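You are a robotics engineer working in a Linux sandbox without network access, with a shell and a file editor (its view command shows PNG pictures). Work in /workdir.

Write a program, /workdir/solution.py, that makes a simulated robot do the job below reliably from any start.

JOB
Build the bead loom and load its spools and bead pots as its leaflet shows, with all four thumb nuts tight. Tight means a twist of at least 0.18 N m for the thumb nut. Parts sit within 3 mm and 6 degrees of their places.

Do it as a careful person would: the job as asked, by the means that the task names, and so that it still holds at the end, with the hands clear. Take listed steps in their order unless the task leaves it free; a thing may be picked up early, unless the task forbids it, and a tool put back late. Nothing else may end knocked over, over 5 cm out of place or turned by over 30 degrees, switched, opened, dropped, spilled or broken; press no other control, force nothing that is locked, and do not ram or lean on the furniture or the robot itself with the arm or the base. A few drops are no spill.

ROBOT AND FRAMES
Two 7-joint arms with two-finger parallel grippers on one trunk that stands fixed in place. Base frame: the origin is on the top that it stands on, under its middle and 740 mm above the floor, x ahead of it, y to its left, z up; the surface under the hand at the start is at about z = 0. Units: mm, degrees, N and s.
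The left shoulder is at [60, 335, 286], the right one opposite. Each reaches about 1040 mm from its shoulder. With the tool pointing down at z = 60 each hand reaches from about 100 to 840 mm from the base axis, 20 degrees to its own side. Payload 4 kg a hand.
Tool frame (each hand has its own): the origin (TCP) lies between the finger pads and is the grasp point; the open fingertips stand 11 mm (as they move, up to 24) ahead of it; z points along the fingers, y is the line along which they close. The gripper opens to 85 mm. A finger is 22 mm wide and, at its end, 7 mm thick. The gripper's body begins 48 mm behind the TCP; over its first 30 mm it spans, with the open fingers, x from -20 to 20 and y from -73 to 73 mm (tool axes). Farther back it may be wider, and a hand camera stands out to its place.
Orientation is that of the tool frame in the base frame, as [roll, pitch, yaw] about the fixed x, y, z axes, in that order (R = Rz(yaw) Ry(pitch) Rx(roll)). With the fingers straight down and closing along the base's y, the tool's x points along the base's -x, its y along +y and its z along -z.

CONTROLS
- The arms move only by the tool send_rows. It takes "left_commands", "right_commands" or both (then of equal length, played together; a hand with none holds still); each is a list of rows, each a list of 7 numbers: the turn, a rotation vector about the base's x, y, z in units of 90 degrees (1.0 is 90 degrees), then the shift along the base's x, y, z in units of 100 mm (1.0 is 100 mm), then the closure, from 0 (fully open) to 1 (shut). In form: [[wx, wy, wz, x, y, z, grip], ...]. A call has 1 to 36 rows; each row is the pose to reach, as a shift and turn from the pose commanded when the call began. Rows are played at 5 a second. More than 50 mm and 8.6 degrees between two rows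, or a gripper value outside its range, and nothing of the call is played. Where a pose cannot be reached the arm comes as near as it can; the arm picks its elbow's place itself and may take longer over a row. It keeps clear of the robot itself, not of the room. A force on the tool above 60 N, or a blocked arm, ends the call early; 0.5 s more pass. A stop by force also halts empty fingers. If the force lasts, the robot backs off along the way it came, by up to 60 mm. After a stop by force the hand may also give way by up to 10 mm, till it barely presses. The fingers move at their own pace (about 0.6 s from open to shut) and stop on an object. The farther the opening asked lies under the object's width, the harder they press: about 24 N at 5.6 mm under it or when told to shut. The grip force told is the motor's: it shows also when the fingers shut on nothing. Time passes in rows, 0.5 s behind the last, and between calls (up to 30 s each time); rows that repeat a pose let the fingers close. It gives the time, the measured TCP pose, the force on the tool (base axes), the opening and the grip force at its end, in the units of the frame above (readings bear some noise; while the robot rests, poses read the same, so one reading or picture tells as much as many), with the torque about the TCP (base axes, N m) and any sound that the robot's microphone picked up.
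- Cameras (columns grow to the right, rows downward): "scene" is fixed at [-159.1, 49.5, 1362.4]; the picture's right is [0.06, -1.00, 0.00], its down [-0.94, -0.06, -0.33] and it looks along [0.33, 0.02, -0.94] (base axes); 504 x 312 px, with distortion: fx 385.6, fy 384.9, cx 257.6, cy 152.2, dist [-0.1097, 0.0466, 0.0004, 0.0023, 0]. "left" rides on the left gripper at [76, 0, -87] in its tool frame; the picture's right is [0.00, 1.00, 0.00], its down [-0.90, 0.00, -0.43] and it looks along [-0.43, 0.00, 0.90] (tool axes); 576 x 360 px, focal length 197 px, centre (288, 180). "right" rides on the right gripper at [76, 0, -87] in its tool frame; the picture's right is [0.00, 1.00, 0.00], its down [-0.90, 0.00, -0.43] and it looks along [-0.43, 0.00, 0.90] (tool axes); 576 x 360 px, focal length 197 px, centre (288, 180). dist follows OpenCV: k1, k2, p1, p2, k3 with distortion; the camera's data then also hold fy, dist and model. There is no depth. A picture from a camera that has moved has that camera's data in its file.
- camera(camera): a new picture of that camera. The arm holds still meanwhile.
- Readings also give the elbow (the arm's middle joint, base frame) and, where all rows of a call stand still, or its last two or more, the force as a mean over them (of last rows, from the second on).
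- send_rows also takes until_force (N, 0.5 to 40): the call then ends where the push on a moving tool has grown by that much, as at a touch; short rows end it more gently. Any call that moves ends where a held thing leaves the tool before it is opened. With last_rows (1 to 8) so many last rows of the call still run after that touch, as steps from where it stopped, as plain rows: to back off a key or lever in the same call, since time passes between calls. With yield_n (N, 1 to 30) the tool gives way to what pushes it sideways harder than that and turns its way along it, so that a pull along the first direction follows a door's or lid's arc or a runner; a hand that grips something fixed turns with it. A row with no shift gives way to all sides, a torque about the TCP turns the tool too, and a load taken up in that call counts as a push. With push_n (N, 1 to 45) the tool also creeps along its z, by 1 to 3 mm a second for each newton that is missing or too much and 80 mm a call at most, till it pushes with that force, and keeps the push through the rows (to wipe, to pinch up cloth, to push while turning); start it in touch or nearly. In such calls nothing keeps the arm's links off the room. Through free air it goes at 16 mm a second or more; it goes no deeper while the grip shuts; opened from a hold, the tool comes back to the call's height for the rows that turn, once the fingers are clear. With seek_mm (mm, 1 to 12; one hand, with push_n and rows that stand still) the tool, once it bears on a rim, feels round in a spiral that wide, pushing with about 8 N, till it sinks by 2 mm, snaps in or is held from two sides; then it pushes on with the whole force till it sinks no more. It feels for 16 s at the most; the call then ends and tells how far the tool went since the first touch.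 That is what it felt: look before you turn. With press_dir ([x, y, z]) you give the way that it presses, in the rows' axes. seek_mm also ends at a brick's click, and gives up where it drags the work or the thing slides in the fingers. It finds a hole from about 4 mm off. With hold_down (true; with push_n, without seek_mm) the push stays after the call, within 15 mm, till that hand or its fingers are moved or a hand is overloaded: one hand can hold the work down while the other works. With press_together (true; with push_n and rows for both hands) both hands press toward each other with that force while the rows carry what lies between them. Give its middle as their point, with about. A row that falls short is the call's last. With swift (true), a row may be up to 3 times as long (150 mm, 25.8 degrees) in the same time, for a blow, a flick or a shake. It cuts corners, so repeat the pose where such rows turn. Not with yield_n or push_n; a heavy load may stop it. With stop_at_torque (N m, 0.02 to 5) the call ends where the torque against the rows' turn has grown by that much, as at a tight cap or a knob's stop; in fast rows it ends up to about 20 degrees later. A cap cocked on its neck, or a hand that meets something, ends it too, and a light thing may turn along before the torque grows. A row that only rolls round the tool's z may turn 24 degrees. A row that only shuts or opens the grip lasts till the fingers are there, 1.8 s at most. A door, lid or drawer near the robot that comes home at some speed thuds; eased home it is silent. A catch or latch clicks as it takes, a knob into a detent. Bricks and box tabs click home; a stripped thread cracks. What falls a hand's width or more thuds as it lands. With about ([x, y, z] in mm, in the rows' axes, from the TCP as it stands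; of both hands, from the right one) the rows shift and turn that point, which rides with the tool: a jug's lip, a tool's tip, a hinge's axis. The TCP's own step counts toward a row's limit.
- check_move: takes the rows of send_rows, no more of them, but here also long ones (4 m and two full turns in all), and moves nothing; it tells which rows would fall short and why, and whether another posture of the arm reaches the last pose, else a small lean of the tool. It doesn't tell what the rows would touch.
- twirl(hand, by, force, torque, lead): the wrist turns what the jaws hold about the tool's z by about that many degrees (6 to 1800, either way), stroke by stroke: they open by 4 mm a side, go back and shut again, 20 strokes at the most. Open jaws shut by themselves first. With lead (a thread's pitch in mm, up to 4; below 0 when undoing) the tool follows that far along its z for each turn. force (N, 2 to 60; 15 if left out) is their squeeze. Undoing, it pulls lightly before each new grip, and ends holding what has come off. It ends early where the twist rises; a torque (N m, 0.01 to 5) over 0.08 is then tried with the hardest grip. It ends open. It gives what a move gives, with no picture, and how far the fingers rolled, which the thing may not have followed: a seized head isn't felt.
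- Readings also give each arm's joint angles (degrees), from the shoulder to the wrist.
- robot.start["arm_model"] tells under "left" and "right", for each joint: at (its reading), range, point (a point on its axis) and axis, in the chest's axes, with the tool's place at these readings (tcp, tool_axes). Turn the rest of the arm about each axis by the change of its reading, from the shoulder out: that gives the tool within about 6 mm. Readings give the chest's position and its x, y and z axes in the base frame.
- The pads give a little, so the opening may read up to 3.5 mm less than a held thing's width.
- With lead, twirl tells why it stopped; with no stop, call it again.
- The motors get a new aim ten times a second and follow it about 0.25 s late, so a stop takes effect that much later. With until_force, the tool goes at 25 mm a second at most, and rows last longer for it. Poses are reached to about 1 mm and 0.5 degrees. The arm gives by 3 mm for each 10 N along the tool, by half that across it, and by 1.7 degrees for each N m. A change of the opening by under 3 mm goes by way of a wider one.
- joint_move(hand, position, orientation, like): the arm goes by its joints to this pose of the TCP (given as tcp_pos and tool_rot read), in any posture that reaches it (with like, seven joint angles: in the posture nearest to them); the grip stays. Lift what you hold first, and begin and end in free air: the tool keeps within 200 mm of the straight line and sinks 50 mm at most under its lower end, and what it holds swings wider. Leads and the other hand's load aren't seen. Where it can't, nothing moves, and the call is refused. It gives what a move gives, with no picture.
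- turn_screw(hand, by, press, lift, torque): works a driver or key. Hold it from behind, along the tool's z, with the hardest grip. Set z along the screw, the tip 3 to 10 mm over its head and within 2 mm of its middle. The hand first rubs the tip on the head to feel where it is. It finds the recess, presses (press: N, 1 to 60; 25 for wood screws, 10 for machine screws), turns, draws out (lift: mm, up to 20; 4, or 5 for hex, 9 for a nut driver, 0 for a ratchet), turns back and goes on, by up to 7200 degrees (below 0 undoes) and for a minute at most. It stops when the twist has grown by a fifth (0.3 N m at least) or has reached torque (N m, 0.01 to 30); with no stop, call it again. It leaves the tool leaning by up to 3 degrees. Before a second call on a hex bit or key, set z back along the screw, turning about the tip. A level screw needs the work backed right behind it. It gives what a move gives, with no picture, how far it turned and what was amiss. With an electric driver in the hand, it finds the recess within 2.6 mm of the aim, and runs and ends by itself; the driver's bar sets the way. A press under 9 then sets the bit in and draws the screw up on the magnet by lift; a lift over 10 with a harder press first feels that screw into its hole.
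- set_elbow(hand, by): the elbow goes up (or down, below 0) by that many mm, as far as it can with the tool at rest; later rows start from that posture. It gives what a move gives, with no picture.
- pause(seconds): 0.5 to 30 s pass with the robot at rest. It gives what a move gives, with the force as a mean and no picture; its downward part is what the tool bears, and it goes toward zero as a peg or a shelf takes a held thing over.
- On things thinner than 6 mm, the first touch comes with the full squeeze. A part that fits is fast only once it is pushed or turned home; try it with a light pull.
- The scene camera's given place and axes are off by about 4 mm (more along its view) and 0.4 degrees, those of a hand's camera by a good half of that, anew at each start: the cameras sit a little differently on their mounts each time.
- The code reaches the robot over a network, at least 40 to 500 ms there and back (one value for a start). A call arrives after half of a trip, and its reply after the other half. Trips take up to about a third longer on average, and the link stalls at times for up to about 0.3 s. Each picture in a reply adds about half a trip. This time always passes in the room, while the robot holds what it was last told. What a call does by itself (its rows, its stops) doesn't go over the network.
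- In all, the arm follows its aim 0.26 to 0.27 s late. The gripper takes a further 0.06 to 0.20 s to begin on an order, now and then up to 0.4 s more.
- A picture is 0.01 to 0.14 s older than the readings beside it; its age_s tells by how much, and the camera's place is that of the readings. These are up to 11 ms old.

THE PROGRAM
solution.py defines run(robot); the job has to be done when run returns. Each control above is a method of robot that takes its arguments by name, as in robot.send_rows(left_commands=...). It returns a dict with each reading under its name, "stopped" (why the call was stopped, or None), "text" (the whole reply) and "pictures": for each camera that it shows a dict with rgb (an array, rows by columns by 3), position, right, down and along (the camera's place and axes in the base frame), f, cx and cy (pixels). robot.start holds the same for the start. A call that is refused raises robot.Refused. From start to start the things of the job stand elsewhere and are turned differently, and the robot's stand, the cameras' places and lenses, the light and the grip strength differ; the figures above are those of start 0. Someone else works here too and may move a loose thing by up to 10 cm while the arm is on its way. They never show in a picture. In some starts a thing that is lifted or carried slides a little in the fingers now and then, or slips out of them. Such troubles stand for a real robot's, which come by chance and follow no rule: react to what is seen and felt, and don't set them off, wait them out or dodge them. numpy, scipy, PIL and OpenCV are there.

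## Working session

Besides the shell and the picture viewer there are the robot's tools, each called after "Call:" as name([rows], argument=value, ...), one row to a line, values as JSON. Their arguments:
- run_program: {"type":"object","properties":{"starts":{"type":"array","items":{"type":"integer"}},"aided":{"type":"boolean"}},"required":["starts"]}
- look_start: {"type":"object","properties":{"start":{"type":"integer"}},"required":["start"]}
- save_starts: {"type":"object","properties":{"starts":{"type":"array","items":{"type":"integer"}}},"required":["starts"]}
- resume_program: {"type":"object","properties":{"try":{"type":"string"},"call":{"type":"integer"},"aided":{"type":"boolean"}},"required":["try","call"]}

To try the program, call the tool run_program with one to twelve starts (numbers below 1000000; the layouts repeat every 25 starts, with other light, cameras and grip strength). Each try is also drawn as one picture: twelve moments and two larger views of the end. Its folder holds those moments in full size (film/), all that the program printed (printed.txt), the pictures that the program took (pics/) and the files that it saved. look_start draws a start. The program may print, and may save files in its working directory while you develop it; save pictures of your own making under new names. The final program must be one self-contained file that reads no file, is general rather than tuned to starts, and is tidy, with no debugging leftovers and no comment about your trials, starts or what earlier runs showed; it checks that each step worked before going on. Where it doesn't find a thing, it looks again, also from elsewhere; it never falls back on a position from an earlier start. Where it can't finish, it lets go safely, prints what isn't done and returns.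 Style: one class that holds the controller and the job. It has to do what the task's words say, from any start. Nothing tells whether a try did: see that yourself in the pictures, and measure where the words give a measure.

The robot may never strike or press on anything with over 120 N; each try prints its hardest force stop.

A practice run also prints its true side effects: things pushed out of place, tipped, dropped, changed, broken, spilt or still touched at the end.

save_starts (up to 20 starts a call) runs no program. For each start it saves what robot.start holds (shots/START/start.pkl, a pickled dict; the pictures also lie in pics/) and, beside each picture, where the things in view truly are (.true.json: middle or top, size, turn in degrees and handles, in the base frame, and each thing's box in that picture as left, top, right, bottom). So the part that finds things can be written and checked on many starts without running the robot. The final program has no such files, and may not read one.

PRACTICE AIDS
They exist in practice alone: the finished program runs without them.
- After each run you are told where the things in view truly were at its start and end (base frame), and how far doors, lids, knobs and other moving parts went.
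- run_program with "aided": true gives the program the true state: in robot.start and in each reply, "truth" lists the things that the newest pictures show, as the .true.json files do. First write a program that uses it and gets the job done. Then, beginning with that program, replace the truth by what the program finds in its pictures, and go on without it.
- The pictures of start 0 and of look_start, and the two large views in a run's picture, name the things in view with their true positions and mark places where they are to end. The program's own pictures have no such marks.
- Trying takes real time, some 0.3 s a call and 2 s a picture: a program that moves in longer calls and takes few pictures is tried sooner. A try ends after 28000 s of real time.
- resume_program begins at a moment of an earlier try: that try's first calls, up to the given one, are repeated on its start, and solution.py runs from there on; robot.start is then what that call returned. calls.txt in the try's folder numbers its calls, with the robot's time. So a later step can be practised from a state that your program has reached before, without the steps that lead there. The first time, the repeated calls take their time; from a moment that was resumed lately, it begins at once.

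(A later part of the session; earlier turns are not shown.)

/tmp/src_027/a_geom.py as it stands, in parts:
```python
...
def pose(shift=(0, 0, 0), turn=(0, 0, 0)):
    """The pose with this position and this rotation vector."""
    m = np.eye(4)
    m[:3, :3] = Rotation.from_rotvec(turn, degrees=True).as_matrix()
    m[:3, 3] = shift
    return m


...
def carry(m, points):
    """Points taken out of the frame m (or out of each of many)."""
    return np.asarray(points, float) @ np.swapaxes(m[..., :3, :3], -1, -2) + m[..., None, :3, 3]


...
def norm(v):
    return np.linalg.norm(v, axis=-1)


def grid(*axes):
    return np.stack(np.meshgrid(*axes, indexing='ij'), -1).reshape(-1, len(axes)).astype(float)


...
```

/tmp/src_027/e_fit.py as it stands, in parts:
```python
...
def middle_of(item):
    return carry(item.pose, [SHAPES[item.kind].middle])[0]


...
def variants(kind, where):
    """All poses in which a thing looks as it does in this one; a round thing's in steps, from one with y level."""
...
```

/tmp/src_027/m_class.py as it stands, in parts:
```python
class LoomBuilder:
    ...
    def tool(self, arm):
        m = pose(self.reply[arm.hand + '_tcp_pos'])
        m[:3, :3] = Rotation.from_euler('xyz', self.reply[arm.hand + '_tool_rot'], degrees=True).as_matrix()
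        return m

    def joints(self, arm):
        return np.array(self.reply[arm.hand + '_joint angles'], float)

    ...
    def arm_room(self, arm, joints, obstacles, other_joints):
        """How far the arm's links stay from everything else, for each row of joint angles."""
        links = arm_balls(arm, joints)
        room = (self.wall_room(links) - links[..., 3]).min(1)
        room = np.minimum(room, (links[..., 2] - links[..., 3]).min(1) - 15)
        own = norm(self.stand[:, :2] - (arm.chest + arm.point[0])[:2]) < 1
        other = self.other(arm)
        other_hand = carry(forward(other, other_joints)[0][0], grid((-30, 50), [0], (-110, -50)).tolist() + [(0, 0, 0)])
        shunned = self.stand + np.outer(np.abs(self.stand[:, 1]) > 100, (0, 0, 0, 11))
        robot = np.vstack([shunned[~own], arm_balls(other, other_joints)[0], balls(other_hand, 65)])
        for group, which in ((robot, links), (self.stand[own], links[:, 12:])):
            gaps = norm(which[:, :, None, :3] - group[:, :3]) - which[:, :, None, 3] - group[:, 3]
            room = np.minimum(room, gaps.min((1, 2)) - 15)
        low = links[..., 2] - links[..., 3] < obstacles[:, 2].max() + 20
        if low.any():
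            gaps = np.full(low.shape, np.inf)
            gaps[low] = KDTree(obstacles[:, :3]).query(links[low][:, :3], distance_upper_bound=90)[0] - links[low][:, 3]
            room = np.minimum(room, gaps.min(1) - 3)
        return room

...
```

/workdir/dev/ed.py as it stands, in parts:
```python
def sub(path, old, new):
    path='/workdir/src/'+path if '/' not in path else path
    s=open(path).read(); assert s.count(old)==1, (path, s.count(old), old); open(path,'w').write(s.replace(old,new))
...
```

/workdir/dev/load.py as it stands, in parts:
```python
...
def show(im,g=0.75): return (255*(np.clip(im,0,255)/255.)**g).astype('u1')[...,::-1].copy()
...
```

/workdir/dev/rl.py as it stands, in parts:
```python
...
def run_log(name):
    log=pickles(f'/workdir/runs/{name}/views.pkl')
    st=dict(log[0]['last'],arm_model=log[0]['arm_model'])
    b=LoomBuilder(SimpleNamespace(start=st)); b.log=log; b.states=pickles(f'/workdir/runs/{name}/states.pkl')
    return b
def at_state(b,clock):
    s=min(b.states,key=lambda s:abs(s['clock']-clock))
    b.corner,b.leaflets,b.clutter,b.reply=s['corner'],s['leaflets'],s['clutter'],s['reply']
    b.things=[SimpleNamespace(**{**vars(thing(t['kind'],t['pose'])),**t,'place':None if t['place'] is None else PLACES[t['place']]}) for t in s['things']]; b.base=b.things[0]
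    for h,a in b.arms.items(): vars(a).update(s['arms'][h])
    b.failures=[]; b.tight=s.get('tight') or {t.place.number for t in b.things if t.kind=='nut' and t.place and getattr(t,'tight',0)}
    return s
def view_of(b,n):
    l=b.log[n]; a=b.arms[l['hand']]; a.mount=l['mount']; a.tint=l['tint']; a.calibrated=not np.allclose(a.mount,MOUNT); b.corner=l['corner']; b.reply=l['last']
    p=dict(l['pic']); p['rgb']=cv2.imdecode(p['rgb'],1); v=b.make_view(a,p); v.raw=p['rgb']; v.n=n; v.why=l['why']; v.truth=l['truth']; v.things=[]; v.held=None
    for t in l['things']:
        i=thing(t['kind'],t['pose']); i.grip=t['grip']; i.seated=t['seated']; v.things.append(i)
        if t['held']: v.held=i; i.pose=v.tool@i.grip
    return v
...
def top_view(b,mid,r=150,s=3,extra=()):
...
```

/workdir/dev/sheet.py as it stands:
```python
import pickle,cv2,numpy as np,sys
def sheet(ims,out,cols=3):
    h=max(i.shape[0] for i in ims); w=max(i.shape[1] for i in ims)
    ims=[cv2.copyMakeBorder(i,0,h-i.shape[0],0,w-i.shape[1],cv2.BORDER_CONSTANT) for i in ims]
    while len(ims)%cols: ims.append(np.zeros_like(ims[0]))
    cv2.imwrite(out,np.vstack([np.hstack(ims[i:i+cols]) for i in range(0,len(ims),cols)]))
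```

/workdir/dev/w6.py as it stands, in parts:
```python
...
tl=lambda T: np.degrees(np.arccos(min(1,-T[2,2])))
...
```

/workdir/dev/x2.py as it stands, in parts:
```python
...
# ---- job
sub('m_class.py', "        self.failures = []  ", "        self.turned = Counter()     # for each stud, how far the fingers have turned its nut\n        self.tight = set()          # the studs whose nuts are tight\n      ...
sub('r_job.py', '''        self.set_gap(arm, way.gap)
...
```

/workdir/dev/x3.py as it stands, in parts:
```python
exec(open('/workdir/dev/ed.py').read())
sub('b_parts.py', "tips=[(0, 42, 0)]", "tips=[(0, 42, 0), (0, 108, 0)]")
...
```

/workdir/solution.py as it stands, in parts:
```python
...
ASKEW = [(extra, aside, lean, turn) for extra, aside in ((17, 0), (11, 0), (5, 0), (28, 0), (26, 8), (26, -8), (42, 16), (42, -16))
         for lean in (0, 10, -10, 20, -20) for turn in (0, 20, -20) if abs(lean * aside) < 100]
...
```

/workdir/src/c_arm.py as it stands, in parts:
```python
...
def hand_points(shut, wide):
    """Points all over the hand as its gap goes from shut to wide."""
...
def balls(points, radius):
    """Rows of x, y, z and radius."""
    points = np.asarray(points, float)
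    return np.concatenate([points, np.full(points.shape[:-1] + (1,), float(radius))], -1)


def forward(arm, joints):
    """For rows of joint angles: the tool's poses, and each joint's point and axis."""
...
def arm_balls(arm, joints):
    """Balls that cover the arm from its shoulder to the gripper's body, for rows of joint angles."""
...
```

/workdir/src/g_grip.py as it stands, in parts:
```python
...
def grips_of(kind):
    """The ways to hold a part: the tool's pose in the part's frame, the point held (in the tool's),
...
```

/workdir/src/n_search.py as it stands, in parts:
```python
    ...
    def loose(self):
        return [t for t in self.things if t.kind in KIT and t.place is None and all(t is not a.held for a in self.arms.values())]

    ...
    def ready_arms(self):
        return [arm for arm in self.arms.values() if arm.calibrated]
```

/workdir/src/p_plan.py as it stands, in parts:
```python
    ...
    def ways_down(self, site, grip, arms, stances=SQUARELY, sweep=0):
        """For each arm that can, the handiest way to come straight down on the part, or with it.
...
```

```bash
cd /workdir; cat src/r_job.py
```

```text
    # ------------------------------------------------------------ handling parts

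    def come_over(self, way):
        """Takes the hand over the way's tool pose. Returns whether it can go down from there."""
        arm = way.arm
        if arm.held is None and way.gap < self.gap(arm) - 1:
            self.set_gap(arm, way.gap)
        if self.go(arm, way.joints, way.top) and self.can_slide(arm, way.tool):
            return True
        self.failures.append((arm, way.tool))
        return False

    def back_out(self, way, item):
        """Leaves a part that couldn't be taken, and looks at its surroundings anew."""
        self.failures.append((way.arm, way.tool))
        self.rise(way.arm)
        self.search(self.cells_round(middle_of(item), 110))

    def pick_up(self, item, grip, way):
        """Takes hold of a loose part and lifts it. Returns whether the hand has it."""
        arm = way.arm
        if not self.come_over(way):
            return False
        self.set_gap(arm, way.gap)
        if not self.creep(arm, raised(way.tool, max(70 - way.floor, 45))):
            self.back_out(way, item)
            return False
        seen = judged(item, [self.snap(arm)], self.things)
        held_point = carry(inverse(item.pose) @ way.tool, [grip.held])
        strayed = norm(carry(seen.pose, held_point) - carry(item.pose, held_point))[0]
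        if (seen.score < GLIMPSED or strayed > 2) and item.misses < 1:
            item.misses += 1
            self.rise(arm)
            self.search(self.cells_round(middle_of(item), 130 if seen.score < GLIMPSED else 50))
            return False
        item.misses = 0
        if not self.creep(arm, raised(way.tool, 4)):
            self.back_out(way, item)
            return False
        self.settle(arm, raised(way.tool, 4), 0.9)
        self.creep(arm, way.tool)
        self.set_gap(arm, 0)
        if not -4 < self.gap(arm) - grip.width < 2:
            self.set_gap(arm, way.gap)
            self.back_out(way, item)
            return False
        miss = carry(inverse(self.tool(arm)) @ way.tool, [grip.held])[0] - grip.held
        item.grip, item.width = pose(miss * (1, 0, 1)) @ inverse(grip.tool), self.gap(arm)
        arm.held, item.last_held = item, arm.aim[:3, 3]
        shift = self.way_out(item)
        if shift.any():
            self.creep(arm, pose(shift + 2 * Z) @ arm.aim, force=6)
        if not self.creep(arm, raised(arm.aim, 110 if shift.any() else 20), force=15) and self.gap(arm) > 2:
            arm.held = None
            self.set_gap(arm, way.gap)
            self.back_out(way, item)
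            return False
        self.rise(arm)
        return self.still_holds(arm)

    def still_holds(self, arm):
        """Whether the hand still has its part. One that has slipped out is looked for along the hand's way."""
        item, point = arm.held, self.tool(arm)[:3, 3]
        if item and self.gap(arm) > 2:
            item.last_held = point
        elif item:
            arm.held = None
            self.forget(item)
            self.rise(arm)
            self.find_again(item.kind, np.linspace(item.last_held, point, 8))
        return arm.held is not None

    def insert(self, arm, place, seat):
        """Lowers the held part into its seat on the base, by sight and by touch. Returns whether it went in.
        A part that has slid in the fingers stops higher, so it counts as in only once it is well past the mouth."""
        item = arm.held

        def tool_at(height):
            return raised(self.base.pose @ seat @ inverse(item.grip), height)

        def height():
            return self.tool(arm)[2, 3] - tool_at(0)[2, 3]

        for _ in range(2):
            self.creep(arm, tool_at(place.depth + 22))
            if not self.still_holds(arm):
                return False
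            item.pose = self.tool(arm) @ item.grip
            self.sight_base([self.snap(arm)], search=False)
            if self.creep(arm, tool_at(place.depth + 18)):
                self.settle(arm, tool_at(place.depth + 18))
                if self.creep(arm, tool_at(place.depth + 2.5), force=4):
                    self.settle(arm, tool_at(place.depth + 2.5))
                    self.creep(arm, tool_at(-3), force=6)
            if place.depth - 3 < height() < place.depth - 1:
                self.creep(arm, raised(arm.aim, -2 - height()), force=10)
            if height() > place.depth - 3 and self.gap(arm) > 2:
                self.reply = self.robot.send_rows(**self.rows_to(arm, arm.aim, 5), push_n=8, seek_mm=4, press_dir=[0, 0, -1])
                arm.aim = self.tool(arm)
            if 2.5 < height() < place.depth - 3 and self.gap(arm) > 2:
                self.creep(arm, raised(arm.aim, -2 - height()), force=10)
            if height() < min(place.depth - 3, 20) and self.gap(arm) > 2 and norm((self.tool(arm) - tool_at(0))[:2, 3]) < 6.5:
                return True
            self.slide(arm, raised(arm.aim, place.depth + 22 - height()), step=10)
        return False

    def let_go(self, way):
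        """Opens the hand and draws it up, first out from under the part if it is there. Returns a view of what it has left."""
        arm = way.arm
        arm.held.pose, arm.held = self.tool(arm) @ arm.held.grip, None
        self.set_gap(arm, way.gap)
        if abs(arm.aim[2, 1]) > 0.3:
            self.creep(arm, arm.aim @ pose(-25 * Z))
        self.creep(arm, raised(arm.aim, 45), force=10)
        view = self.snap(arm)
        self.rise(arm)
        return view

    def seat_part(self, arm, grip, place):
        """Puts the held part in its place. The hand still holds it if that couldn't be done."""
        item = arm.held
        for _ in range(4):
            way = self.ways_down(self.site(item, self.seat_target(place).poses), grip, [arm]).get(arm.hand)
            if way is None:
                return
            seat, before = inverse(self.base.pose) @ way.tool @ inverse(grip.tool), self.base.pose
            arrived = self.come_over(way)
            if not self.still_holds(arm) or abs(self.gap(arm) - item.width) > 3:
                return
            if arrived:
                item.pose = self.tool(arm) @ item.grip
                if self.sight_base([self.snap(arm)]) and norm(carry(self.base.pose - before, seat[None, :3, 3]))[0] < 8:
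                    break
        else:
            return
        if not self.still_holds(arm) or not self.insert(arm, place, self.on_pin(place, seat)):
            self.failures.append((arm, way.tool))
            self.rise(arm)
            return
        view = self.let_go(way)
        self.sight_base([view], search=False)
        item.pose = self.base.pose @ seat
        seen = judged(item, [view], self.things)
        if seen.score > GLIMPSED and self.sits_in(seen, place):
            item.pose, item.place = seen.pose, place
        else:
            self.search(self.cells_round(middle_of(item), 70))

    def on_pin(self, place, seat):
        """A spool's seat, moved to where its pin was seen to stand."""
        for pin in self.things:
            if pin.kind == 'pin' and pin.place and norm((pin.place.seat - place.seat)[:2, 3]) < 1:
                return pose(0.7 * (inverse(self.base.pose) @ pin.pose - place.seat)[:3, 3] * (1, 1, 0)) @ seat
        return seat

    def sits_in(self, item, place):
        """Whether a part is in this place; a nut may still have to be run down. No part can lie under its seat."""
        if item.kind != place.kind:
            return False
        poses = variants(place.kind, self.base.pose @ place.seat)
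        miss = (carry(item.pose, [SHAPES[item.kind].middle]) - carry(poses[0], [SHAPES[item.kind].middle]))[0]
        miss[2] -= np.clip(miss[2], -3, THREAD * (item.kind == 'nut' and place.number not in self.tight))
        if SHAPES[item.kind].round:
            turn = np.degrees(np.arccos(np.clip(poses[:, :3, 2] @ item.pose[:3, 2], -1, 1)))
        else:
            turn = norm(turn_between(poses, item.pose))
        return norm(miss) < 2.5 and turn.min() < 5.5

    def set_down(self, arm, grip, target=None):
        """Sets the held part down on the table: at the target, or else at any free place."""
        item = arm.held
        item.moves += 1
        for target in [target] * bool(target) + sorted(self.table_targets(item), key=lambda t: t.cost):
            way = self.ways_down(self.site(item, target.poses), grip, [arm]).get(arm.hand)
            arrived = way and self.come_over(way)
            if not self.still_holds(arm):
                return
            if arrived:
                self.creep(arm, raised(way.tool, 4), force=3)
                if not self.reply['stopped']:
                    self.creep(arm, raised(way.tool, -1), force=3)
                if self.still_holds(arm):
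                    self.let_go(way)
                    self.search(self.cells_round(middle_of(item), 50))
                return

    def carry_out(self, plan):
        arm = plan.take.arm
        if self.pick_up(plan.item, plan.grip, plan.take):
            if plan.target.place:
                self.seat_part(arm, plan.grip, plan.target.place)
            if self.still_holds(arm):
                self.set_down(arm, plan.grip, None if plan.target.place else plan.target)

    def push_out(self, item):
        """Pushes a part that can't be gripped out of its tight spot, and looks at it anew. Returns whether there was a way to."""
        way = self.plan_push(item)
        if way and self.come_over(way):
            arm = way.arm
            self.failures.append((arm, way.tool))
            if self.creep(arm, way.tool, force=3):
                self.creep(arm, pose(way.shift) @ way.tool, force=3)
                self.creep(arm, pose(-4 * way.shift / norm(way.shift)) @ arm.aim)
            self.creep(arm, raised(arm.aim, 110), force=10)
            self.rise(arm)
        self.search(self.cells_round(np.linspace(middle_of(item), middle_of(item) + (way.shift if way else 0), 4), 90))
        return way is not None

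    # ------------------------------------------------------------ the thumb nuts

    def come_round(self, nut):
        """Sets the open fingers round a nut on its stud, the wrist wound back. Returns the way, with how far the wrist can roll."""
        grip = SimpleNamespace(tool=pose((0, 0, 33.6 - THREAD)) @ DOWN, held=np.zeros(3), width=25.7)
        for _ in range(5):
            site, before = self.site(nut, self.seat_target(nut.place).poses), self.base.pose
            for sweep in (285, 200, STROKE + 30):
                ways = self.ways_down(site, grip, self.ready_arms(), [(13, 0, 0, 0)], sweep)
                if ways:
                    break
            else:
                break
            way = min(ways.values(), key=lambda w: w.cost)
            arm, way.sweep = way.arm, sweep
            if not self.come_over(way):
                continue
            self.set_gap(arm, way.gap)
            if self.sight_base([self.snap(arm)]) and norm(carry(self.base.pose - before, nut.place.seat[None, :3, 3]))[0] < 8:
                way.tool = self.base.pose @ inverse(before) @ way.tool
                if self.creep(arm, way.tool):
                    self.settle(arm, way.tool)
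                    return way
                self.failures.append((arm, way.tool))
                self.rise(arm)
        return None

    def spin_wrist(self, arm, angle):
        """Rolls the hand clockwise by its last joint alone, so that the arm and the fingers' middle stay still."""
        return self.swing(arm, self.joints(arm) + angle * arm.clockwise * np.eye(7)[6], arm.aim @ spin(angle))

    def run_down(self, way, stud):
        """Spins a nut most of the way down its stud, held so lightly that the fingers slip if it binds.
        Returns whether all went well."""
        arm = way.arm
        while self.turned[stud] < RUN_DOWN:
            self.set_gap(arm, LIGHT_GRIP)
            if self.gap(arm) < LIGHT_GRIP + 0.7:
                return False
            angle = min(way.sweep, RUN_DOWN - self.turned[stud])
            self.turned[stud] += angle
            if not self.spin_wrist(arm, angle):
                return False
            if abs(self.reply[arm.hand + '_wrist_torque'][2]) > TWIST / 2:
                self.turned[stud] = RUN_DOWN
            self.set_gap(arm, way.gap)
            if not self.spin_wrist(arm, -angle):
                return False
        return True

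    def draw_tight(self, way, stud):
        """Turns a nut on in short strokes until the twist stays at what counts as tight. Returns whether it does."""
        arm, stops = way.arm, 0
        for _ in range(12):
            self.reply = self.robot.twirl(hand=arm.hand, by=STROKE, force=15, torque=TWIST)
            arm.aim, rolled, stopped = self.tool(arm), self.reply['fingers rolled'], self.reply['stopped'] or ''
            self.turned[stud] += rolled
            stops = stops + 1 if 'twist' in stopped else 0
            if stops > (1 if rolled < 30 else 3):
                return True
            arm.closure = float(1 - way.gap / 85)
            if (stopped and not stops) or not self.slide(arm, way.tool):
                break
            self.settle(arm, way.tool, 1.2)
        return False

    def tighten(self, nut):
        way, stud = self.come_round(nut), nut.place.number
        if way:
            if self.run_down(way, stud) and self.draw_tight(way, stud):
                self.tight.add(stud)
            self.set_gap(way.arm, way.gap)
            self.creep(way.arm, raised(way.arm.aim, 20), force=10)
            self.rise(way.arm)
            nut.pose = self.base.pose @ raised(nut.place.seat, max(THREAD - self.turned[stud] / 340, 0))
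        if way and not self.turned[stud]:
            nut.place = None
            self.search(self.cells_round(middle_of(nut), 70))
        elif stud not in self.tight:
            self.inspect([nut.place])

    # ------------------------------------------------------------ the job

    def open_places(self, step):
        """The step's places that are still empty. A part that is found sitting in one counts as put there."""
        for place in step:
            for item in self.loose():
                if self.empty([place]) and self.sits_in(item, place):
                    item.place = place
        return self.empty(step)

    def slack_nuts(self):
        return [t for t in self.things if t.kind == 'nut' and t.place and t.place.number not in self.tight]

    def inspect(self, places):
        """Looks at the parts in these places from several sides, and more closely at any that seems out of place.
        Returns whether all are in place."""
        items = [t for t in self.things if any(t.place is place for place in places)]
        tops = np.array([cloud_of(t)[np.argmax(cloud_of(t)[:, 2])] for t in items])
        views = self.look_over(tops, 3, self.ready_arms(), most=5)
        self.sight_base(views, search=False)
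        for item in items:
            seen = judged(item, views, self.things, LEVEL)
            if seen.seen > 30 and not (seen.score > GLIMPSED and self.sits_in(seen, item.place)):
                if item.kind == 'nut':
                    self.tight.discard(item.place.number)
                item.place = None
                self.search(self.cells_round(middle_of(item), 70))
        return not self.open_places(places) and not self.slack_nuts()

    def free_up(self, places):
        """For when no part can be taken to the places: looks for lost ones, or else pushes one free. Returns whether it did."""
        kinds = {place.kind for place in places}
        return (any(self.find_again(kind, middle_of(self.base)) for kind in kinds)
                or any(self.push_out(item) for item in self.loose() if item.kind in kinds))

    def do_step(self, step):
        """Fills the places of one of the leaflet's steps. Returns whether all are filled, and the nuts on them tight."""
        setbacks = 0
        for _ in range(12 + 5 * len(step)):
            places = self.open_places(step)
            if any(arm.held for arm in self.arms.values()) or setbacks == 2 or self.reply['clock'] > TIME_LIMIT:
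                break
            if self.slack_nuts():
                self.tighten(self.slack_nuts()[0])
            elif not places:
                if self.inspect(step):
                    return True
            elif plan := (len(places) == len(step) and self.plan_ahead()) or self.plan(places):
                self.carry_out(plan)
            elif not self.free_up(places):
                setbacks += 1
        return False

    def build(self):
        """Does the job as far as it can be done, and returns what is left.
        The rollers and the pots, which nothing holds in, are checked once more at the end."""
        if not self.find_room() or not self.find_kit():
            return ["the loom's base wasn't found"]
        self.views = []
        checked = all(self.do_step(step) for step in STEPS + [STEPS[1], STEPS[4]])
        left = ([f'a {place.kind} is not in its place' for place in self.open_places(PLACES)]
                + ['a thumb nut is not tight' for _ in self.slack_nuts()])
        return left if left or checked else ['the parts could not all be checked']

    def finish(self):
        """Lets go of anything still held, close above whatever is under it, and stands the arms up."""
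        for arm in self.arms.values():
            if arm.held:
                self.creep(arm, raised(arm.aim, 1 - lowest(self.tool(arm), corners(self.carried_boxes(arm)))), force=3)
                self.set_gap(arm, arm.held.width + 12)
                arm.held = None
            if self.corner is not None:
                self.rise(arm)
                self.park(arm)
```

```bash
cd /workdir; ls runs | tail -22; grep -n "REFUSED" runs/028_start92/trace.txt | cut -c1-330 | head -8; cat dev/rl.py; cat dev/t18.py
```

```text
025_start15
026_start15
027_start65
027_start66
027_start67
027_start68
027_start69
027_start70
027_start71
027_start72
027_start73
027_start74
028_start55
028_start76
028_start82
028_start87
028_start88
028_start89
028_start91
028_start92
028_start96
028_start97
65:1010   REFUSED it found no way there; nothing moved [140.0, 345.0, 161.0] [-3.0, 32.0, 30.0, 131.0, -11.0, 73.0, -148.0]
66:1013   REFUSED it found no way there; nothing moved [140.0, 345.0, 161.0] [-3.0, 32.0, 30.0, 131.0, -11.0, 73.0, -148.0]
70:1013   REFUSED it found no way there; nothing moved [132.0, 358.0, 163.0] [-4.0, 16.0, 30.0, 138.0, -6.0, 64.0, 31.0]
71:1024   REFUSED it found no way there; nothing moved [132.0, 358.0, 163.0] [-4.0, 16.0, 30.0, 138.0, -6.0, 64.0, 31.0]
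75:1024   REFUSED it found no way there; nothing moved [140.0, 345.0, 161.0] [-3.0, 32.0, 30.0, 131.0, -11.0, 73.0, -148.0]
76:1035   REFUSED it found no way there; nothing moved [140.0, 345.0, 161.0] [-3.0, 32.0, 30.0, 131.0, -11.0, 73.0, -148.0]
80:1035   REFUSED it found no way there; nothing moved [132.0, 358.0, 163.0] [-4.0, 16.0, 30.0, 138.0, -6.0, 64.0, 31.0]
81:1043   REFUSED it found no way there; nothing moved [132.0, 358.0, 163.0] [-4.0, 16.0, 30.0, 138.0, -6.0, 64.0, 31.0]
exec(open('/workdir/dev/load.py').read())
PLACES=[p for s in STEPS for p in s]
def pickles(path):
    f=open(path,'rb'); o=[]
    while f.peek(): o.append(pickle.load(f))
    return o
def run_log(name):
    log=pickles(f'/workdir/runs/{name}/views.pkl')
    st=dict(log[0]['last'],arm_model=log[0]['arm_model'])
    b=LoomBuilder(SimpleNamespace(start=st)); b.log=log; b.states=pickles(f'/workdir/runs/{name}/states.pkl')
    return b
def at_state(b,clock):
    s=min(b.states,key=lambda s:abs(s['clock']-clock))
    b.corner,b.leaflets,b.clutter,b.reply=s['corner'],s['leaflets'],s['clutter'],s['reply']
    b.things=[SimpleNamespace(**{**vars(thing(t['kind'],t['pose'])),**t,'place':None if t['place'] is None else PLACES[t['place']]}) for t in s['things']]; b.base=b.things[0]
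    for h,a in b.arms.items(): vars(a).update(s['arms'][h])
    b.failures=[]; b.tight=s.get('tight') or {t.place.number for t in b.things if t.kind=='nut' and t.place and getattr(t,'tight',0)}
    return s
def view_of(b,n):
    l=b.log[n]; a=b.arms[l['hand']]; a.mount=l['mount']; a.tint=l['tint']; a.calibrated=not np.allclose(a.mount,MOUNT); b.corner=l['corner']; b.reply=l['last']
    p=dict(l['pic']); p['rgb']=cv2.imdecode(p['rgb'],1); v=b.make_view(a,p); v.raw=p['rgb']; v.n=n; v.why=l['why']; v.truth=l['truth']; v.things=[]; v.held=None
    for t in l['things']:
        i=thing(t['kind'],t['pose']); i.grip=t['grip']; i.seated=t['seated']; v.things.append(i)
        if t['held']: v.held=i; i.pose=v.tool@i.grip
    return v
def truth_of(v,item):
    c=[t for t in v.truth or [] if KIND.get(t['name'])==item.kind]
    return min(c,key=lambda t:norm(np.array(t['centre'])-middle_of(item))) if c else None
def label(im,s):
    cv2.putText(im,s,(3,12),0,0.42,(0,255,255),1); return im
def top_view(b,mid,r=150,s=3,extra=()):
    im=np.full((2*r*s,2*r*s,3),40,'u1'); P=np.vstack([np.c_[cloud_of(t),np.full(len(cloud_of(t)),i)] for i,t in enumerate(b.things+b.leaflets)])
    rng=np.random.default_rng(1); col=rng.integers(90,255,(len(b.things)+len(b.leaflets),3))
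    px=lambda p:(int((mid[1]-p[1]+r)*s),int((mid[0]-p[0]+r)*s))
    for x,y,z,rad in b.stand: cv2.circle(im,px((x,y)),int(rad*s),(90,90,90),1)
    for p in P[np.argsort(P[:,2])]: cv2.circle(im,px(p),2,(col[int(p[3])]*min(0.5+p[2]/100,1)).tolist(),-1)
    for p in extra: cv2.circle(im,px(p),1,(0,0,255),-1)
    w=b.corner+WALLS; cv2.line(im,px((w[0],-2000)),px((w[0],2000)),(255,255,255)); cv2.line(im,px((-2000,w[1])),px((2000,w[1])),(255,255,255))
    return im
exec(open('/workdir/dev/w6.py').read())
names={int(n.split('start')[1])%25:n for n in sorted(x.split('/')[-1] for x in glob.glob('/workdir/runs/02[247]_start*'))}
for s in map(int,sys.argv[1:]):
    if s not in names: print(s,'no run'); continue
    b=run_log(names[s]); at_state(b,0); t0=time.process_time(); out=[]; b.turned=Counter()
    for t in b.things: t.moves=0
    plain=b.plan
    for step in STEPS:
        def plan(places):
            t=time.process_time(); p=len(places)==len(step) and b.plan_ahead()
            if p or time.process_time()-t>4: out.append(f"AHEAD{p and middle_of(p.item).round(0)} {time.process_time()-t:.0f}s")
            return p or plain(places)
        b.plan=plan
        ok,o=play(b,step,12)
        out+=[x for x in o if 'NONE' in x or 'seat' not in x or int(x.split(' c')[-1].split('=')[0])>11]
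        if not ok: out.append('FAIL '+step[0].kind+str([middle_of(t).round(0) for t in b.loose() if t.kind==step[0].kind]))
    print(s,f'{time.process_time()-t0:.0f}s',' | '.join(out),flush=True)
```

```bash
cd /workdir; d=runs/028_start82; ls $d | head -20; awk '$1>=960 && $1<=1130' $d/trace.txt | cut -c1-260; head -3 $d/calls.txt | cut -c1-200
```

```text
calls.txt
film
film.png
pics
printed.txt
solution.py
states.pkl
trace.txt
views.pkl
997   seen seat_part 100 0.71=0.80x0.80 n68 [-0.3, 0.3] -0.0
997 PLAN nut[120.0, 236.0, 8.0]t0 right c7=g1+3+3 t30/30 gap43 seat[-78.0, -54.0] 3s w1248
1073   SEARCH [132.0, 224.0] 37 views 102-109 gone ['nut[120.0, 236.0, 8.0]t0'] new [] moved ['pin[188.0, 222.0, 7.0]t97>pin[214.0, 223.0, 9.0]t82']
1073   PICK FAILED
1073 PLAN nut NONE 0s w1318
1119   SEARCH [310.0, 362.0] 60 views 110-117 gone [] new [] moved []
1 3.6 s joint_move
2 6.0 s joint_move
3 6.4 s camera
```

```bash
cd /workdir; d=runs/028_start82; awk '$2>=995 && $2<=1045' $d/calls.txt | cut -c1-200; cat $d/printed.txt | tail -5 | cut -c1-400; cat dev/w6.py; cat dev/load.py
```

```text
443 997.0 s send_rows
444 997.4 s camera
445 1004.6 s joint_move
446 1009.5 s joint_move
447 1014.3 s joint_move
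448 1014.7 s check_move
449 1016.0 s send_rows
450 1019.7 s send_rows
451 1020.1 s camera
452 1024.0 s send_rows
453 1025.4 s send_rows
454 1027.1 s send_rows
455 1028.7 s send_rows
456 1031.0 s send_rows
457 1033.9 s joint_move
458 1035.6 s send_rows
459 1036.0 s camera
460 1038.8 s joint_move
461 1039.1 s camera
462 1044.6 s joint_move
463 1045.0 s camera
LEFT ['a nut is not in its place']
cpu 440 wall 2691 rss 466 {'DROPPED': 7, 'SEARCH': 16, 'PICK FAILED': 1, 'STAGE': 4}
exec(open('/workdir/dev/rl.py').read())
tl=lambda T: np.degrees(np.arccos(min(1,-T[2,2])))
def play(b,step,n=6):
    o=[]
    for _ in range(n):
        places=b.open_places(step)
        if not places: return True,o
        t1=time.process_time(); p=b.plan(places); t1=time.process_time()-t1
        if p is None: o.append(f'NONE {t1:.0f}s'); return False,o
        k=p.item.kind; up=SHAPES[k].rests[0]; a=min(tilt_from(up,p.item.pose@f) for f in SHAPES[k].flips)
        p.item.pose=p.put.tool@inverse(p.grip.tool); p.item.moves+=1
        c=min(tilt_from(up,p.item.pose@f) for f in SHAPES[k].flips)
        o.append(f"{k} {a:.0f}>{'seat' if p.target.place else round(c)} {p.take.arm.hand[0]} c{p.cost:.0f}=g{p.grip.cost}+{p.take.cost:.0f}+{p.put.cost:.0f} t{tl(p.take.tool):.0f}/{tl(p.put.tool):.0f} {t1:.0f}s")
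        if p.target.place: p.item.place=p.target.place
        else:
            rest,v=min(product(SHAPES[k].rests,variants(k,p.item.pose)),key=lambda rv:tilt_from(*rv)); turn=v[:3,:3]@rest[:3,:3].T
            p.item.pose=pose(middle_of(p.item)*(1,1,0),(0,0,np.degrees(np.arctan2(turn[1,0]-turn[0,1],turn[0,0]+turn[1,1]))))@rest
        p.take.arm.parked=False; b.other(p.take.arm).parked=True; b.reply=dict(b.reply); b.reply[p.take.arm.hand+'_joint angles']=p.put.joints
    return not b.open_places(step),o
if False:
  for name,clock,step in (('022_start4',460,0),('022_start7',1450,4),('022_start7',1766,5)):
    b=run_log(name); at_state(b,clock); print(name,*play(b,STEPS[step]),flush=True)
import pickle,glob,time,json,sys
sys.path.insert(0,'/workdir/dev')
from sheet import sheet
exec(''.join(open(f).read() for f in sorted(glob.glob('/workdir/src/[a-y]_*.py'))))
np.set_printoptions(precision=2,suppress=True,linewidth=170)
KIND={'loom base':'base','loom cheek':'cheek','warp roller':'roller','comb bar':'comb','spool pin':'pin','blue thread spool':'blue spool','yellow thread spool':'yellow spool','red bead pot':'red pot','white bead pot':'white pot','teal bead pot':'teal pot','thumb nut':'nut','peg strip':'rack'}
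def load(s):
    d=pickle.load(open(f'/workdir/data/{s}.pkl','rb'))
    b=LoomBuilder(SimpleNamespace(start=d['start'])); b.find_room(); b.start_views=b.views; b.views=[]
    for l in d['log']:
        b.reply=l['last']; v=b.make_view(b.arms[l['hand']],l['pic']); v.raw=l['pic']['rgb']; b.views.append(v)
    b.truth=[t for t in d['things'] if t['name'] in KIND]
    return b
def true_pose(t):
    k=KIND[t['name']]; m=pose(t['centre'],(0,0,t['yaw']))
    if k=='roller': return m@pose(turn=(90,0,0))
    m[2,3]=max(t['foot_top_z'][0],0); return m
def show(im,g=0.75): return (255*(np.clip(im,0,255)/255.)**g).astype('u1')[...,::-1].copy()
def crop(item,v,size=240,others=(),reach=1.5,pad=10,dots=True,g=0.75):
    px,_=project(v.camera,carry(item.pose,SHAPES[item.kind].cloud)); c=(px.max(0)+px.min(0))/2; s=size/((px.max(0)-px.min(0)).max()+pad)
    A=np.array([[s,0,size/2-s*c[0]],[0,s,size/2-s*c[1]]]); rgb=v.rgb if hasattr(v,'rgb') else np.exp(v.light+getattr(v,'balance',0))-10
    im=show(cv2.warpAffine(rgb.astype('f4'),A,(size,size),flags=cv2.INTER_CUBIC),g)
    m=match_edges(item,v,others,reach)
    if m and dots:
        for u,w,o in zip(project(v.camera,m.points)[0],m.strength,m.offset): cv2.circle(im,tuple(np.round(A@[*u,1]).astype(int)),1,(0,255,0) if w>0.3 and abs(o)<0.6 else (0,0,255),-1)
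    return im
def mount_err(arm):
    e=inverse(MOUNT)@arm.mount; return np.r_[e[:3,3],turn_between(np.eye(4),e)]
def pose_err(a,b):
    return np.r_[middle_of(a)-middle_of(b),turn_between(b.pose,a.pose)]
def ready(s):
    b=load(s); F=pickle.load(open(f'/workdir/data/found{s}.pkl','rb'))
    for h,a in b.arms.items():
        a.mount=F['mounts'][h]; a.calibrated=True
        a.tint=mat_tint([v for v in b.views+b.start_views if v.arm is a],b.corner,a.tint)
    for v in b.views: b.aim_view(v)
    b.things=F['things']; b.odd=F['odd']; b.base=b.things[0]
    for t in b.things: t.moves=0; t.place=None; t.misses=0
    return b
```

```bash
cd /workdir; cat > /tmp/q.py <<'E'
exec(open('/workdir/dev/rl.py').read())
b=run_log('028_start82')
for n in (101,102,103):
    l=b.log[n]; print(n,l['clock'],l['hand'],l['why'],{k:v for k,v in l['last'].items() if l['hand'] in k and ('gap' in k or 'force' in k or 'pos' in k or 'rot' in k)})
    print([ (t['name'],np.round(t['centre']).tolist()) for t in l['truth'] or [] if 'nut' in t['name'] or 'pin' in t['name']])
E
python3 /tmp/q.py
```

```text
101 1019.7 right pick_up {'right_tcp_pos': [123.0, 235.6, 96.1], 'right_tool_rot': [179.9, -30.1, 165.0], 'right_wrist_force': [-0.1, 0.5, 0.4], 'right_finger_gap': 43.3, 'right_grasp_force': 0.0}
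[('spool pin', [-11.0, 388.0, 31.0]), ('spool pin', [214.0, 223.0, 13.0])]
102 1035.6 right look_over {'right_tcp_pos': [168.4, 37.4, 175.2], 'right_tool_rot': [-179.9, -0.1, -179.9], 'right_wrist_force': [0.7, -0.3, 0.1], 'right_mean force': [-0.14, -0.21, -0.18], 'right_finger_gap': 85.0, 'right_grasp_force': 0.0}
[('spool pin', [-11.0, 388.0, 31.0]), ('spool pin', [214.0, 223.0, 13.0])]
103 1038.8 right look_over {'right_tcp_pos': [167.6, 190.0, 174.4], 'right_tool_rot': [-179.8, -0.1, -179.9], 'right_wrist_force': [0.0, -0.1, 0.1], 'right_finger_gap': 85.0, 'right_grasp_force': 0.0}
[('spool pin', [-11.0, 388.0, 31.0]), ('spool pin', [214.0, 223.0, 13.0])]
```

```bash
cd /workdir; cat > /tmp/q.py <<'E'
exec(open('/workdir/dev/rl.py').read())
b=run_log('028_start82')
print([ (t['name'],np.round(t['centre']).tolist()) for t in b.log[101]['truth']])
seen={}
for n,l in enumerate(b.log):
    for t in l['truth'] or []:
        if 'nut' in t['name']: seen.setdefault(tuple(np.round(np.array(t['centre'])/3)*3),[]).append(n)
for k,v in seen.items(): print(k,v[0],v[-1],len(v))
ims=[show(view_of(b,n).raw) for n in (101,103,104,105,106,107)]
cv2.imwrite('v/a.png',np.vstack([np.hstack(ims[i:i+2]) for i in (0,2,4)]))
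E
python3 /tmp/q.py; grep -n "nut" runs/028_start82/trace.txt | cut -c1-200 | head -20
```

```text
[('loom base', [311.0, 360.0, 47.0]), ('loom cheek', [256.0, 462.0, 44.0]), ('loom cheek', [257.0, 256.0, 44.0]), ('loom cheek', [336.0, 462.0, 44.0]), ('loom cheek', [338.0, 257.0, 44.0]), ('warp roller', [299.0, 238.0, 44.0]), ('comb bar', [296.0, 437.0, 80.0]), ('spool pin', [-11.0, 388.0, 31.0]), ('warp roller', [295.0, 481.0, 44.0]), ('comb bar', [298.0, 282.0, 80.0]), ('spool pin', [214.0, 223.0, 13.0]), ('blue thread spool', [344.0, 85.0, 18.0]), ('yellow thread spool', [395.0, 439.0, 18.0]), ('red bead pot', [387.0, 25.0, 16.0]), ('white bead pot', [168.0, 163.0, 16.0]), ('teal bead pot', [433.0, 415.0, 16.0])]
(np.float64(120.0), np.float64(237.0), np.float64(9.0)) 1 89 10
41:798 PLAN nut[344.0, 152.0, 8.0]t0 left c0=g0+0+0 t0/0 gap43 seat[78.0, 26.0] 1s w1077
43:827   DROPPED nut at [344.0, 152.0, 160.0] had gap 24.2 in pick_up
44:852   SEARCH [338.0, 152.0] 55 views 82-88 gone [] new ['nut[345.0, 153.0, 8.0]t0 0.70'] moved []
45:852 PLAN nut[345.0, 153.0, 8.0]t0 left c0=g0+0+0 t0/0 gap43 seat[78.0, 26.0] 1s w1121
48:893 PLAN nut[173.0, 113.0, 8.0]t0 right c1=g0+1+1 t0/0 gap43 seat[78.0, -54.0] 1s w1154
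50:939 PLAN nut[210.0, 507.0, 8.0]t0 left c6=g2+3+1 t15/15 gap43 seat[-78.0, 26.0] 7s w1201
52:997 PLAN nut[120.0, 236.0, 8.0]t0 right c7=g1+3+3 t30/30 gap43 seat[-78.0, -54.0] 3s w1248
53:1073   SEARCH [132.0, 224.0] 37 views 102-109 gone ['nut[120.0, 236.0, 8.0]t0'] new [] moved ['pin[188.0, 222.0, 7.0]t97>pin[214.0, 223.0, 9.0]t82']
55:1073 PLAN nut NONE 0s w1318
58:1338 PLAN nut NONE 0s w1577
61:1610 STEP FAILED nut
121:2590 LEFT ['a nut is not in its place']
```

View /workdir/v/a.png

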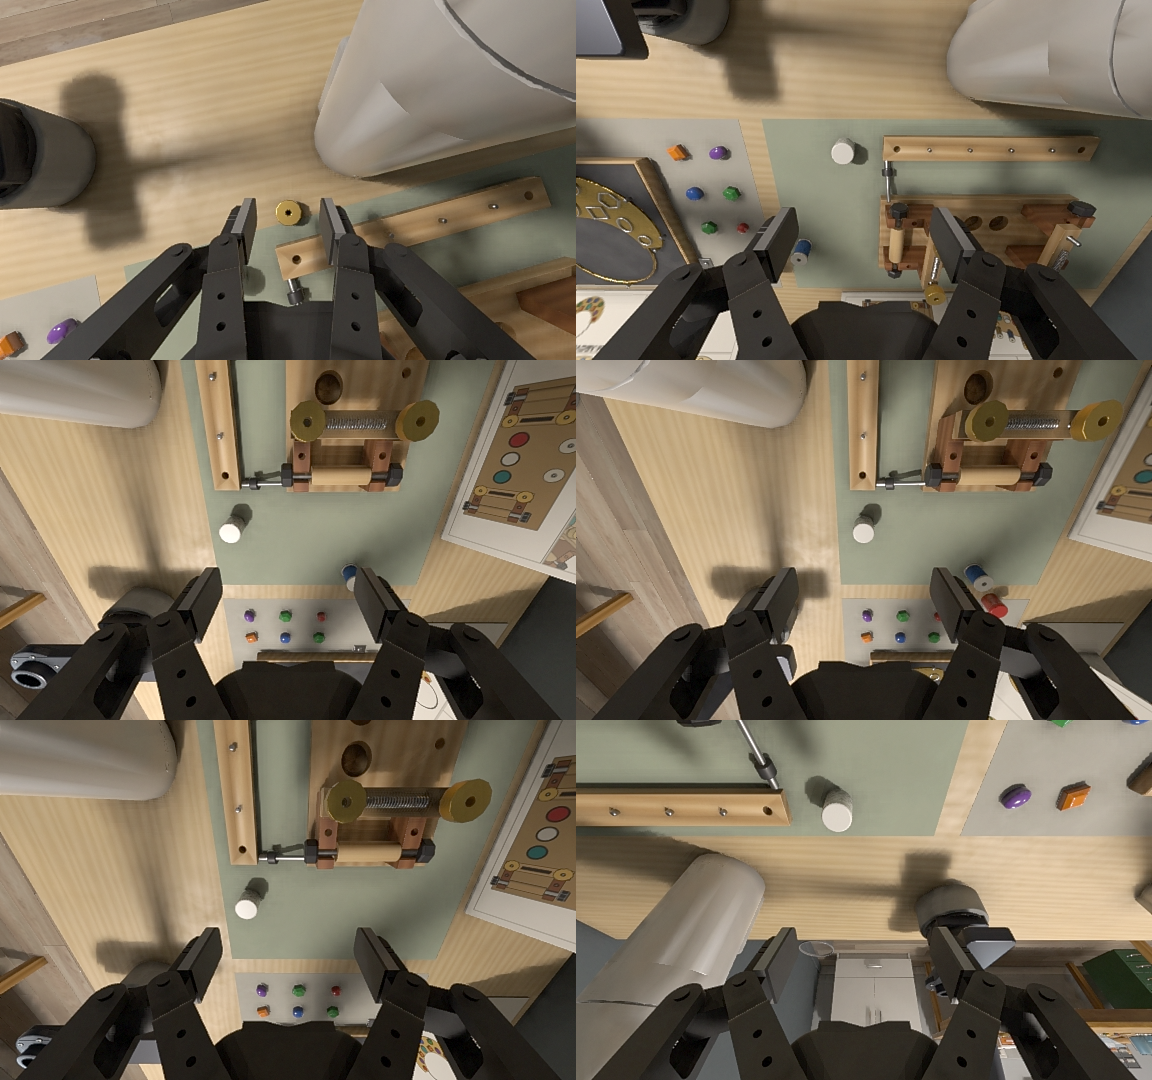

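```bash
cd /workdir; grep -n "PLAN nut\[13" runs/02[2478]_start{17,42,67,92}/trace.txt 2>/dev/null | cut -c1-170 | head -12; cat > /tmp/q.py <<'E'
exec(open('/workdir/dev/w6.py').read())
b=run_log('028_start92'); at_state(b,1000)
nut=min([t for t in b.loose() if t.kind=='nut'],key=lambda t:norm(middle_of(t)[:2]-(134,337)))
print(middle_of(nut),nut.pose[:3,2],b.corner)
site=b.site(nut,variants('nut',nut.pose),own=True)
for g in sorted(grips_of('nut'),key=lambda g:g.cost):
    w=b.ways_down(site,g,b.ready_arms(),ASKEW)
    for h,x in w.items():
        P=carry(x.tool,hand_points(g.width,x.gap)); d=norm(P[:,:2]-(60,335))
        print(h,g.cost,g.width,round(x.cost,1),'t',round(tl(x.tool)),'gap',x.gap,'d',d.min().round(1),P[d.argmin()].round(0),x.tool[:3,2].round(2),x.joints.round(0))
cv2.imwrite('v/a.png',top_view(b,middle_of(nut)))
E
time python3 /tmp/q.py | head -40
```

```text
runs/024_start17/trace.txt:59:965 PLAN nut[134.0, 337.0, 12.0]t57 right c36=g2+13+1 t19/18 gap52 STAGE 4s w981
runs/027_start67/trace.txt:77:1775 PLAN nut[136.0, 337.0, 12.0]t57 left c51=g7+17+6 t51/48 gap43 STAGE 5s w2686
runs/028_start92/trace.txt:64:989 PLAN nut[134.0, 337.0, 12.0]t57 left c54=g2+25+6 t51/48 gap43 STAGE 8s w1270
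runs/028_start92/trace.txt:69:1013 PLAN nut[134.0, 337.0, 12.0]t57 left c57=g6+27+3 t36/33 gap68 STAGE 6s w1297
runs/028_start92/trace.txt:74:1024 PLAN nut[134.0, 337.0, 12.0]t57 left c59=g2+30+6 t51/48 gap43 STAGE 6s w1308
runs/028_start92/trace.txt:79:1035 PLAN nut[134.0, 337.0, 12.0]t57 left c63=g6+33+3 t36/33 gap68 STAGE 4s w1319
runs/028_start92/trace.txt:84:1043 PLAN nut[134.0, 337.0, 12.0]t57 left c66=g7+35+3 t43/33 gap68 STAGE 5s w1337
runs/028_start92/trace.txt:89:1051 PLAN nut[134.0, 337.0, 12.0]t57 left c72=g7+41+3 t43/33 gap68 STAGE 6s w1350
runs/028_start92/trace.txt:94:1061 PLAN nut[134.0, 337.0, 12.0]t57 left c78=g2+48+6 t51/48 gap43 STAGE 7s w1365
runs/028_start92/trace.txt:99:1074 PLAN nut[134.0, 337.0, 12.0]t57 left c80=g6+51+3 t36/33 gap68 STAGE 4s w1376
runs/028_start92/trace.txt:104:1081 PLAN nut[134.0, 337.0, 12.0]t57 left c90=g7+59+3 t43/33 gap68 STAGE 5s w1384
runs/028_start92/trace.txt:109:1089 PLAN nut[134.0, 337.0, 12.0]t57 left c108=g2+78+6 t51/48 gap43 STAGE 7s w1397
[134.12 337.2   11.86] [-0.84 -0.06  0.54] [460. 510.]
left 2 25.7 19.9 t 51 gap 51.7 d 55.4 [112. 354.  22.] [-0.67 -0.39 -0.63] [  -5.   32.   30.  130.  -10.   73. -148.]
left 2 25.7 20.3 t 41 gap 51.7 d 55.8 [114. 347.  17.] [-0.46 -0.46 -0.76] [-11.  20.  30. 136. -12.  68.  40.]
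left 2 25.7 19.9 t 51 gap 51.7 d 54.5 [111. 355.  23.] [-0.67 -0.39 -0.63] [  -5.   32.   30.  130.  -10.   74. -148.]
left 6 25.7 19.0 t 50 gap 67.7 d 56.0 [116. 340.  26.] [-0.7  -0.3  -0.64] [ -23.   29.    0.  129.   -0.   71. -164.]
left 7 25.7 17.9 t 38 gap 51.7 d 55.5 [112. 355.  18.] [-0.48 -0.38 -0.79] [ -8.  18.  30. 137.  -9.  66.  36.]
right 7 25.7 19.4 t 38 gap 67.7 d 57.7 [114. 316.  14.] [-0.29  0.54 -0.79] [ 70.  42.   0.  86. -50.  36. -65.]
left 7 25.7 15.4 t 51 gap 51.7 d 57.6 [114. 355.  23.] [-0.67 -0.39 -0.63] [  -5.   32.   30.  130.  -10.   74. -148.]
left 7 25.7 19.9 t 51 gap 51.7 d 54.0 [110. 355.  25.] [-0.67 -0.39 -0.63] [  -5.   31.   30.  130.   -9.   74. -148.]
real	0m5.343s
user	0m5.398s
sys	0m0.140s
```

View /workdir/v/a.png

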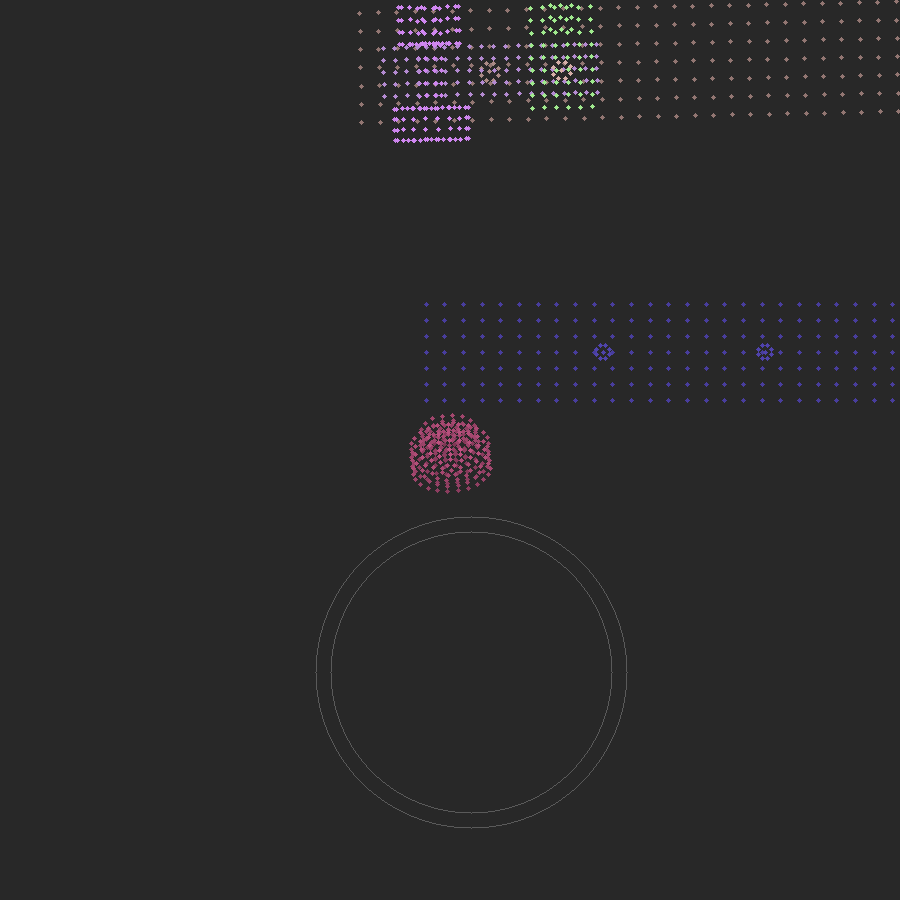

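```bash
cd /workdir; cp -r src /tmp/src_028; cat > /tmp/e.py <<'E'
exec(open('/workdir/dev/ed.py').read())
sub('m_class.py','''        own = norm(self.stand[:, :2] - (arm.chest + arm.point[0])[:2]) < 1
        other = self.other(arm)
        other_hand = carry(forward(other, other_joints)[0][0], grid((-30, 50), [0], (-110, -50)).tolist() + [(0, 0, 0)])
        shunned = self.stand + np.outer(np.abs(self.stand[:, 1]) > 100, (0, 0, 0, 11))
        robot = np.vstack([shunned[~own], arm_balls(other, other_joints)[0], balls(other_hand, 65)])
        for group, which in ((robot, links), (self.stand[own], links[:, 12:])):
            gaps = norm(which[:, :, None, :3] - group[:, :3]) - which[:, :, None, 3] - group[:, 3]
            room = np.minimum(room, gaps.min((1, 2)) - 15)
''','''        other = self.other(arm)
        own, others = (norm(self.stand[:, :2] - (a.chest + a.point[0])[:2]) < 1 for a in (arm, other))
        other_hand = carry(forward(other, other_joints)[0][0], grid((-30, 50), [0], (-110, -50)).tolist() + [(0, 0, 0)])
        robot = np.vstack([self.stand[~own & ~others], arm_balls(other, other_joints)[0], balls(other_hand, 65)])
        for group, which, tight in ((robot, links, 0), (self.stand[own], links[:, 12:], 0), (self.stand[others], links, 11)):
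            gaps = (norm(which[:, :, None, :3] - group[:, :3]) - which[:, :, None, 3] - group[:, 3]).min((1, 2)) - 15
            room = np.minimum(room, gaps - np.clip(0.85 * gaps, 0, tight))
''')
E
cat dev/ed.py; python3 /tmp/e.py; python3 /tmp/q.py | head -40
```

```text
def sub(path, old, new):
    path='/workdir/src/'+path if '/' not in path else path
    s=open(path).read(); assert s.count(old)==1, (path, s.count(old), old); open(path,'w').write(s.replace(old,new))
def between(path, a, b, new):
    path='/workdir/src/'+path if '/' not in path else path
    s=open(path).read(); assert s.count(a)==1, (path, s.count(a), a); i=s.index(a); j=s.index(b,i) if b else len(s); open(path,'w').write(s[:i]+new+s[j:])
[134.12 337.2   11.86] [-0.84 -0.06  0.54] [460. 510.]
left 2 25.7 19.9 t 51 gap 51.7 d 55.4 [112. 354.  22.] [-0.67 -0.39 -0.63] [  -5.   32.   30.  130.  -10.   73. -148.]
left 2 25.7 20.3 t 41 gap 51.7 d 55.8 [114. 347.  17.] [-0.46 -0.46 -0.76] [-11.  20.  30. 136. -12.  68.  40.]
left 2 25.7 19.9 t 51 gap 51.7 d 54.5 [111. 355.  23.] [-0.67 -0.39 -0.63] [  -5.   32.   30.  130.  -10.   74. -148.]
left 6 25.7 19.0 t 50 gap 67.7 d 56.0 [116. 340.  26.] [-0.7  -0.3  -0.64] [ -23.   29.    0.  129.   -0.   71. -164.]
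left 7 25.7 17.9 t 38 gap 51.7 d 55.5 [112. 355.  18.] [-0.48 -0.38 -0.79] [ -8.  18.  30. 137.  -9.  66.  36.]
right 7 25.7 19.4 t 38 gap 67.7 d 57.7 [114. 316.  14.] [-0.29  0.54 -0.79] [ 70.  42.   0.  86. -50.  36. -65.]
left 7 25.7 15.4 t 51 gap 51.7 d 57.6 [114. 355.  23.] [-0.67 -0.39 -0.63] [  -5.   32.   30.  130.  -10.   74. -148.]
left 7 25.7 19.9 t 51 gap 51.7 d 54.0 [110. 355.  25.] [-0.67 -0.39 -0.63] [  -5.   31.   30.  130.   -9.   74. -148.]
```

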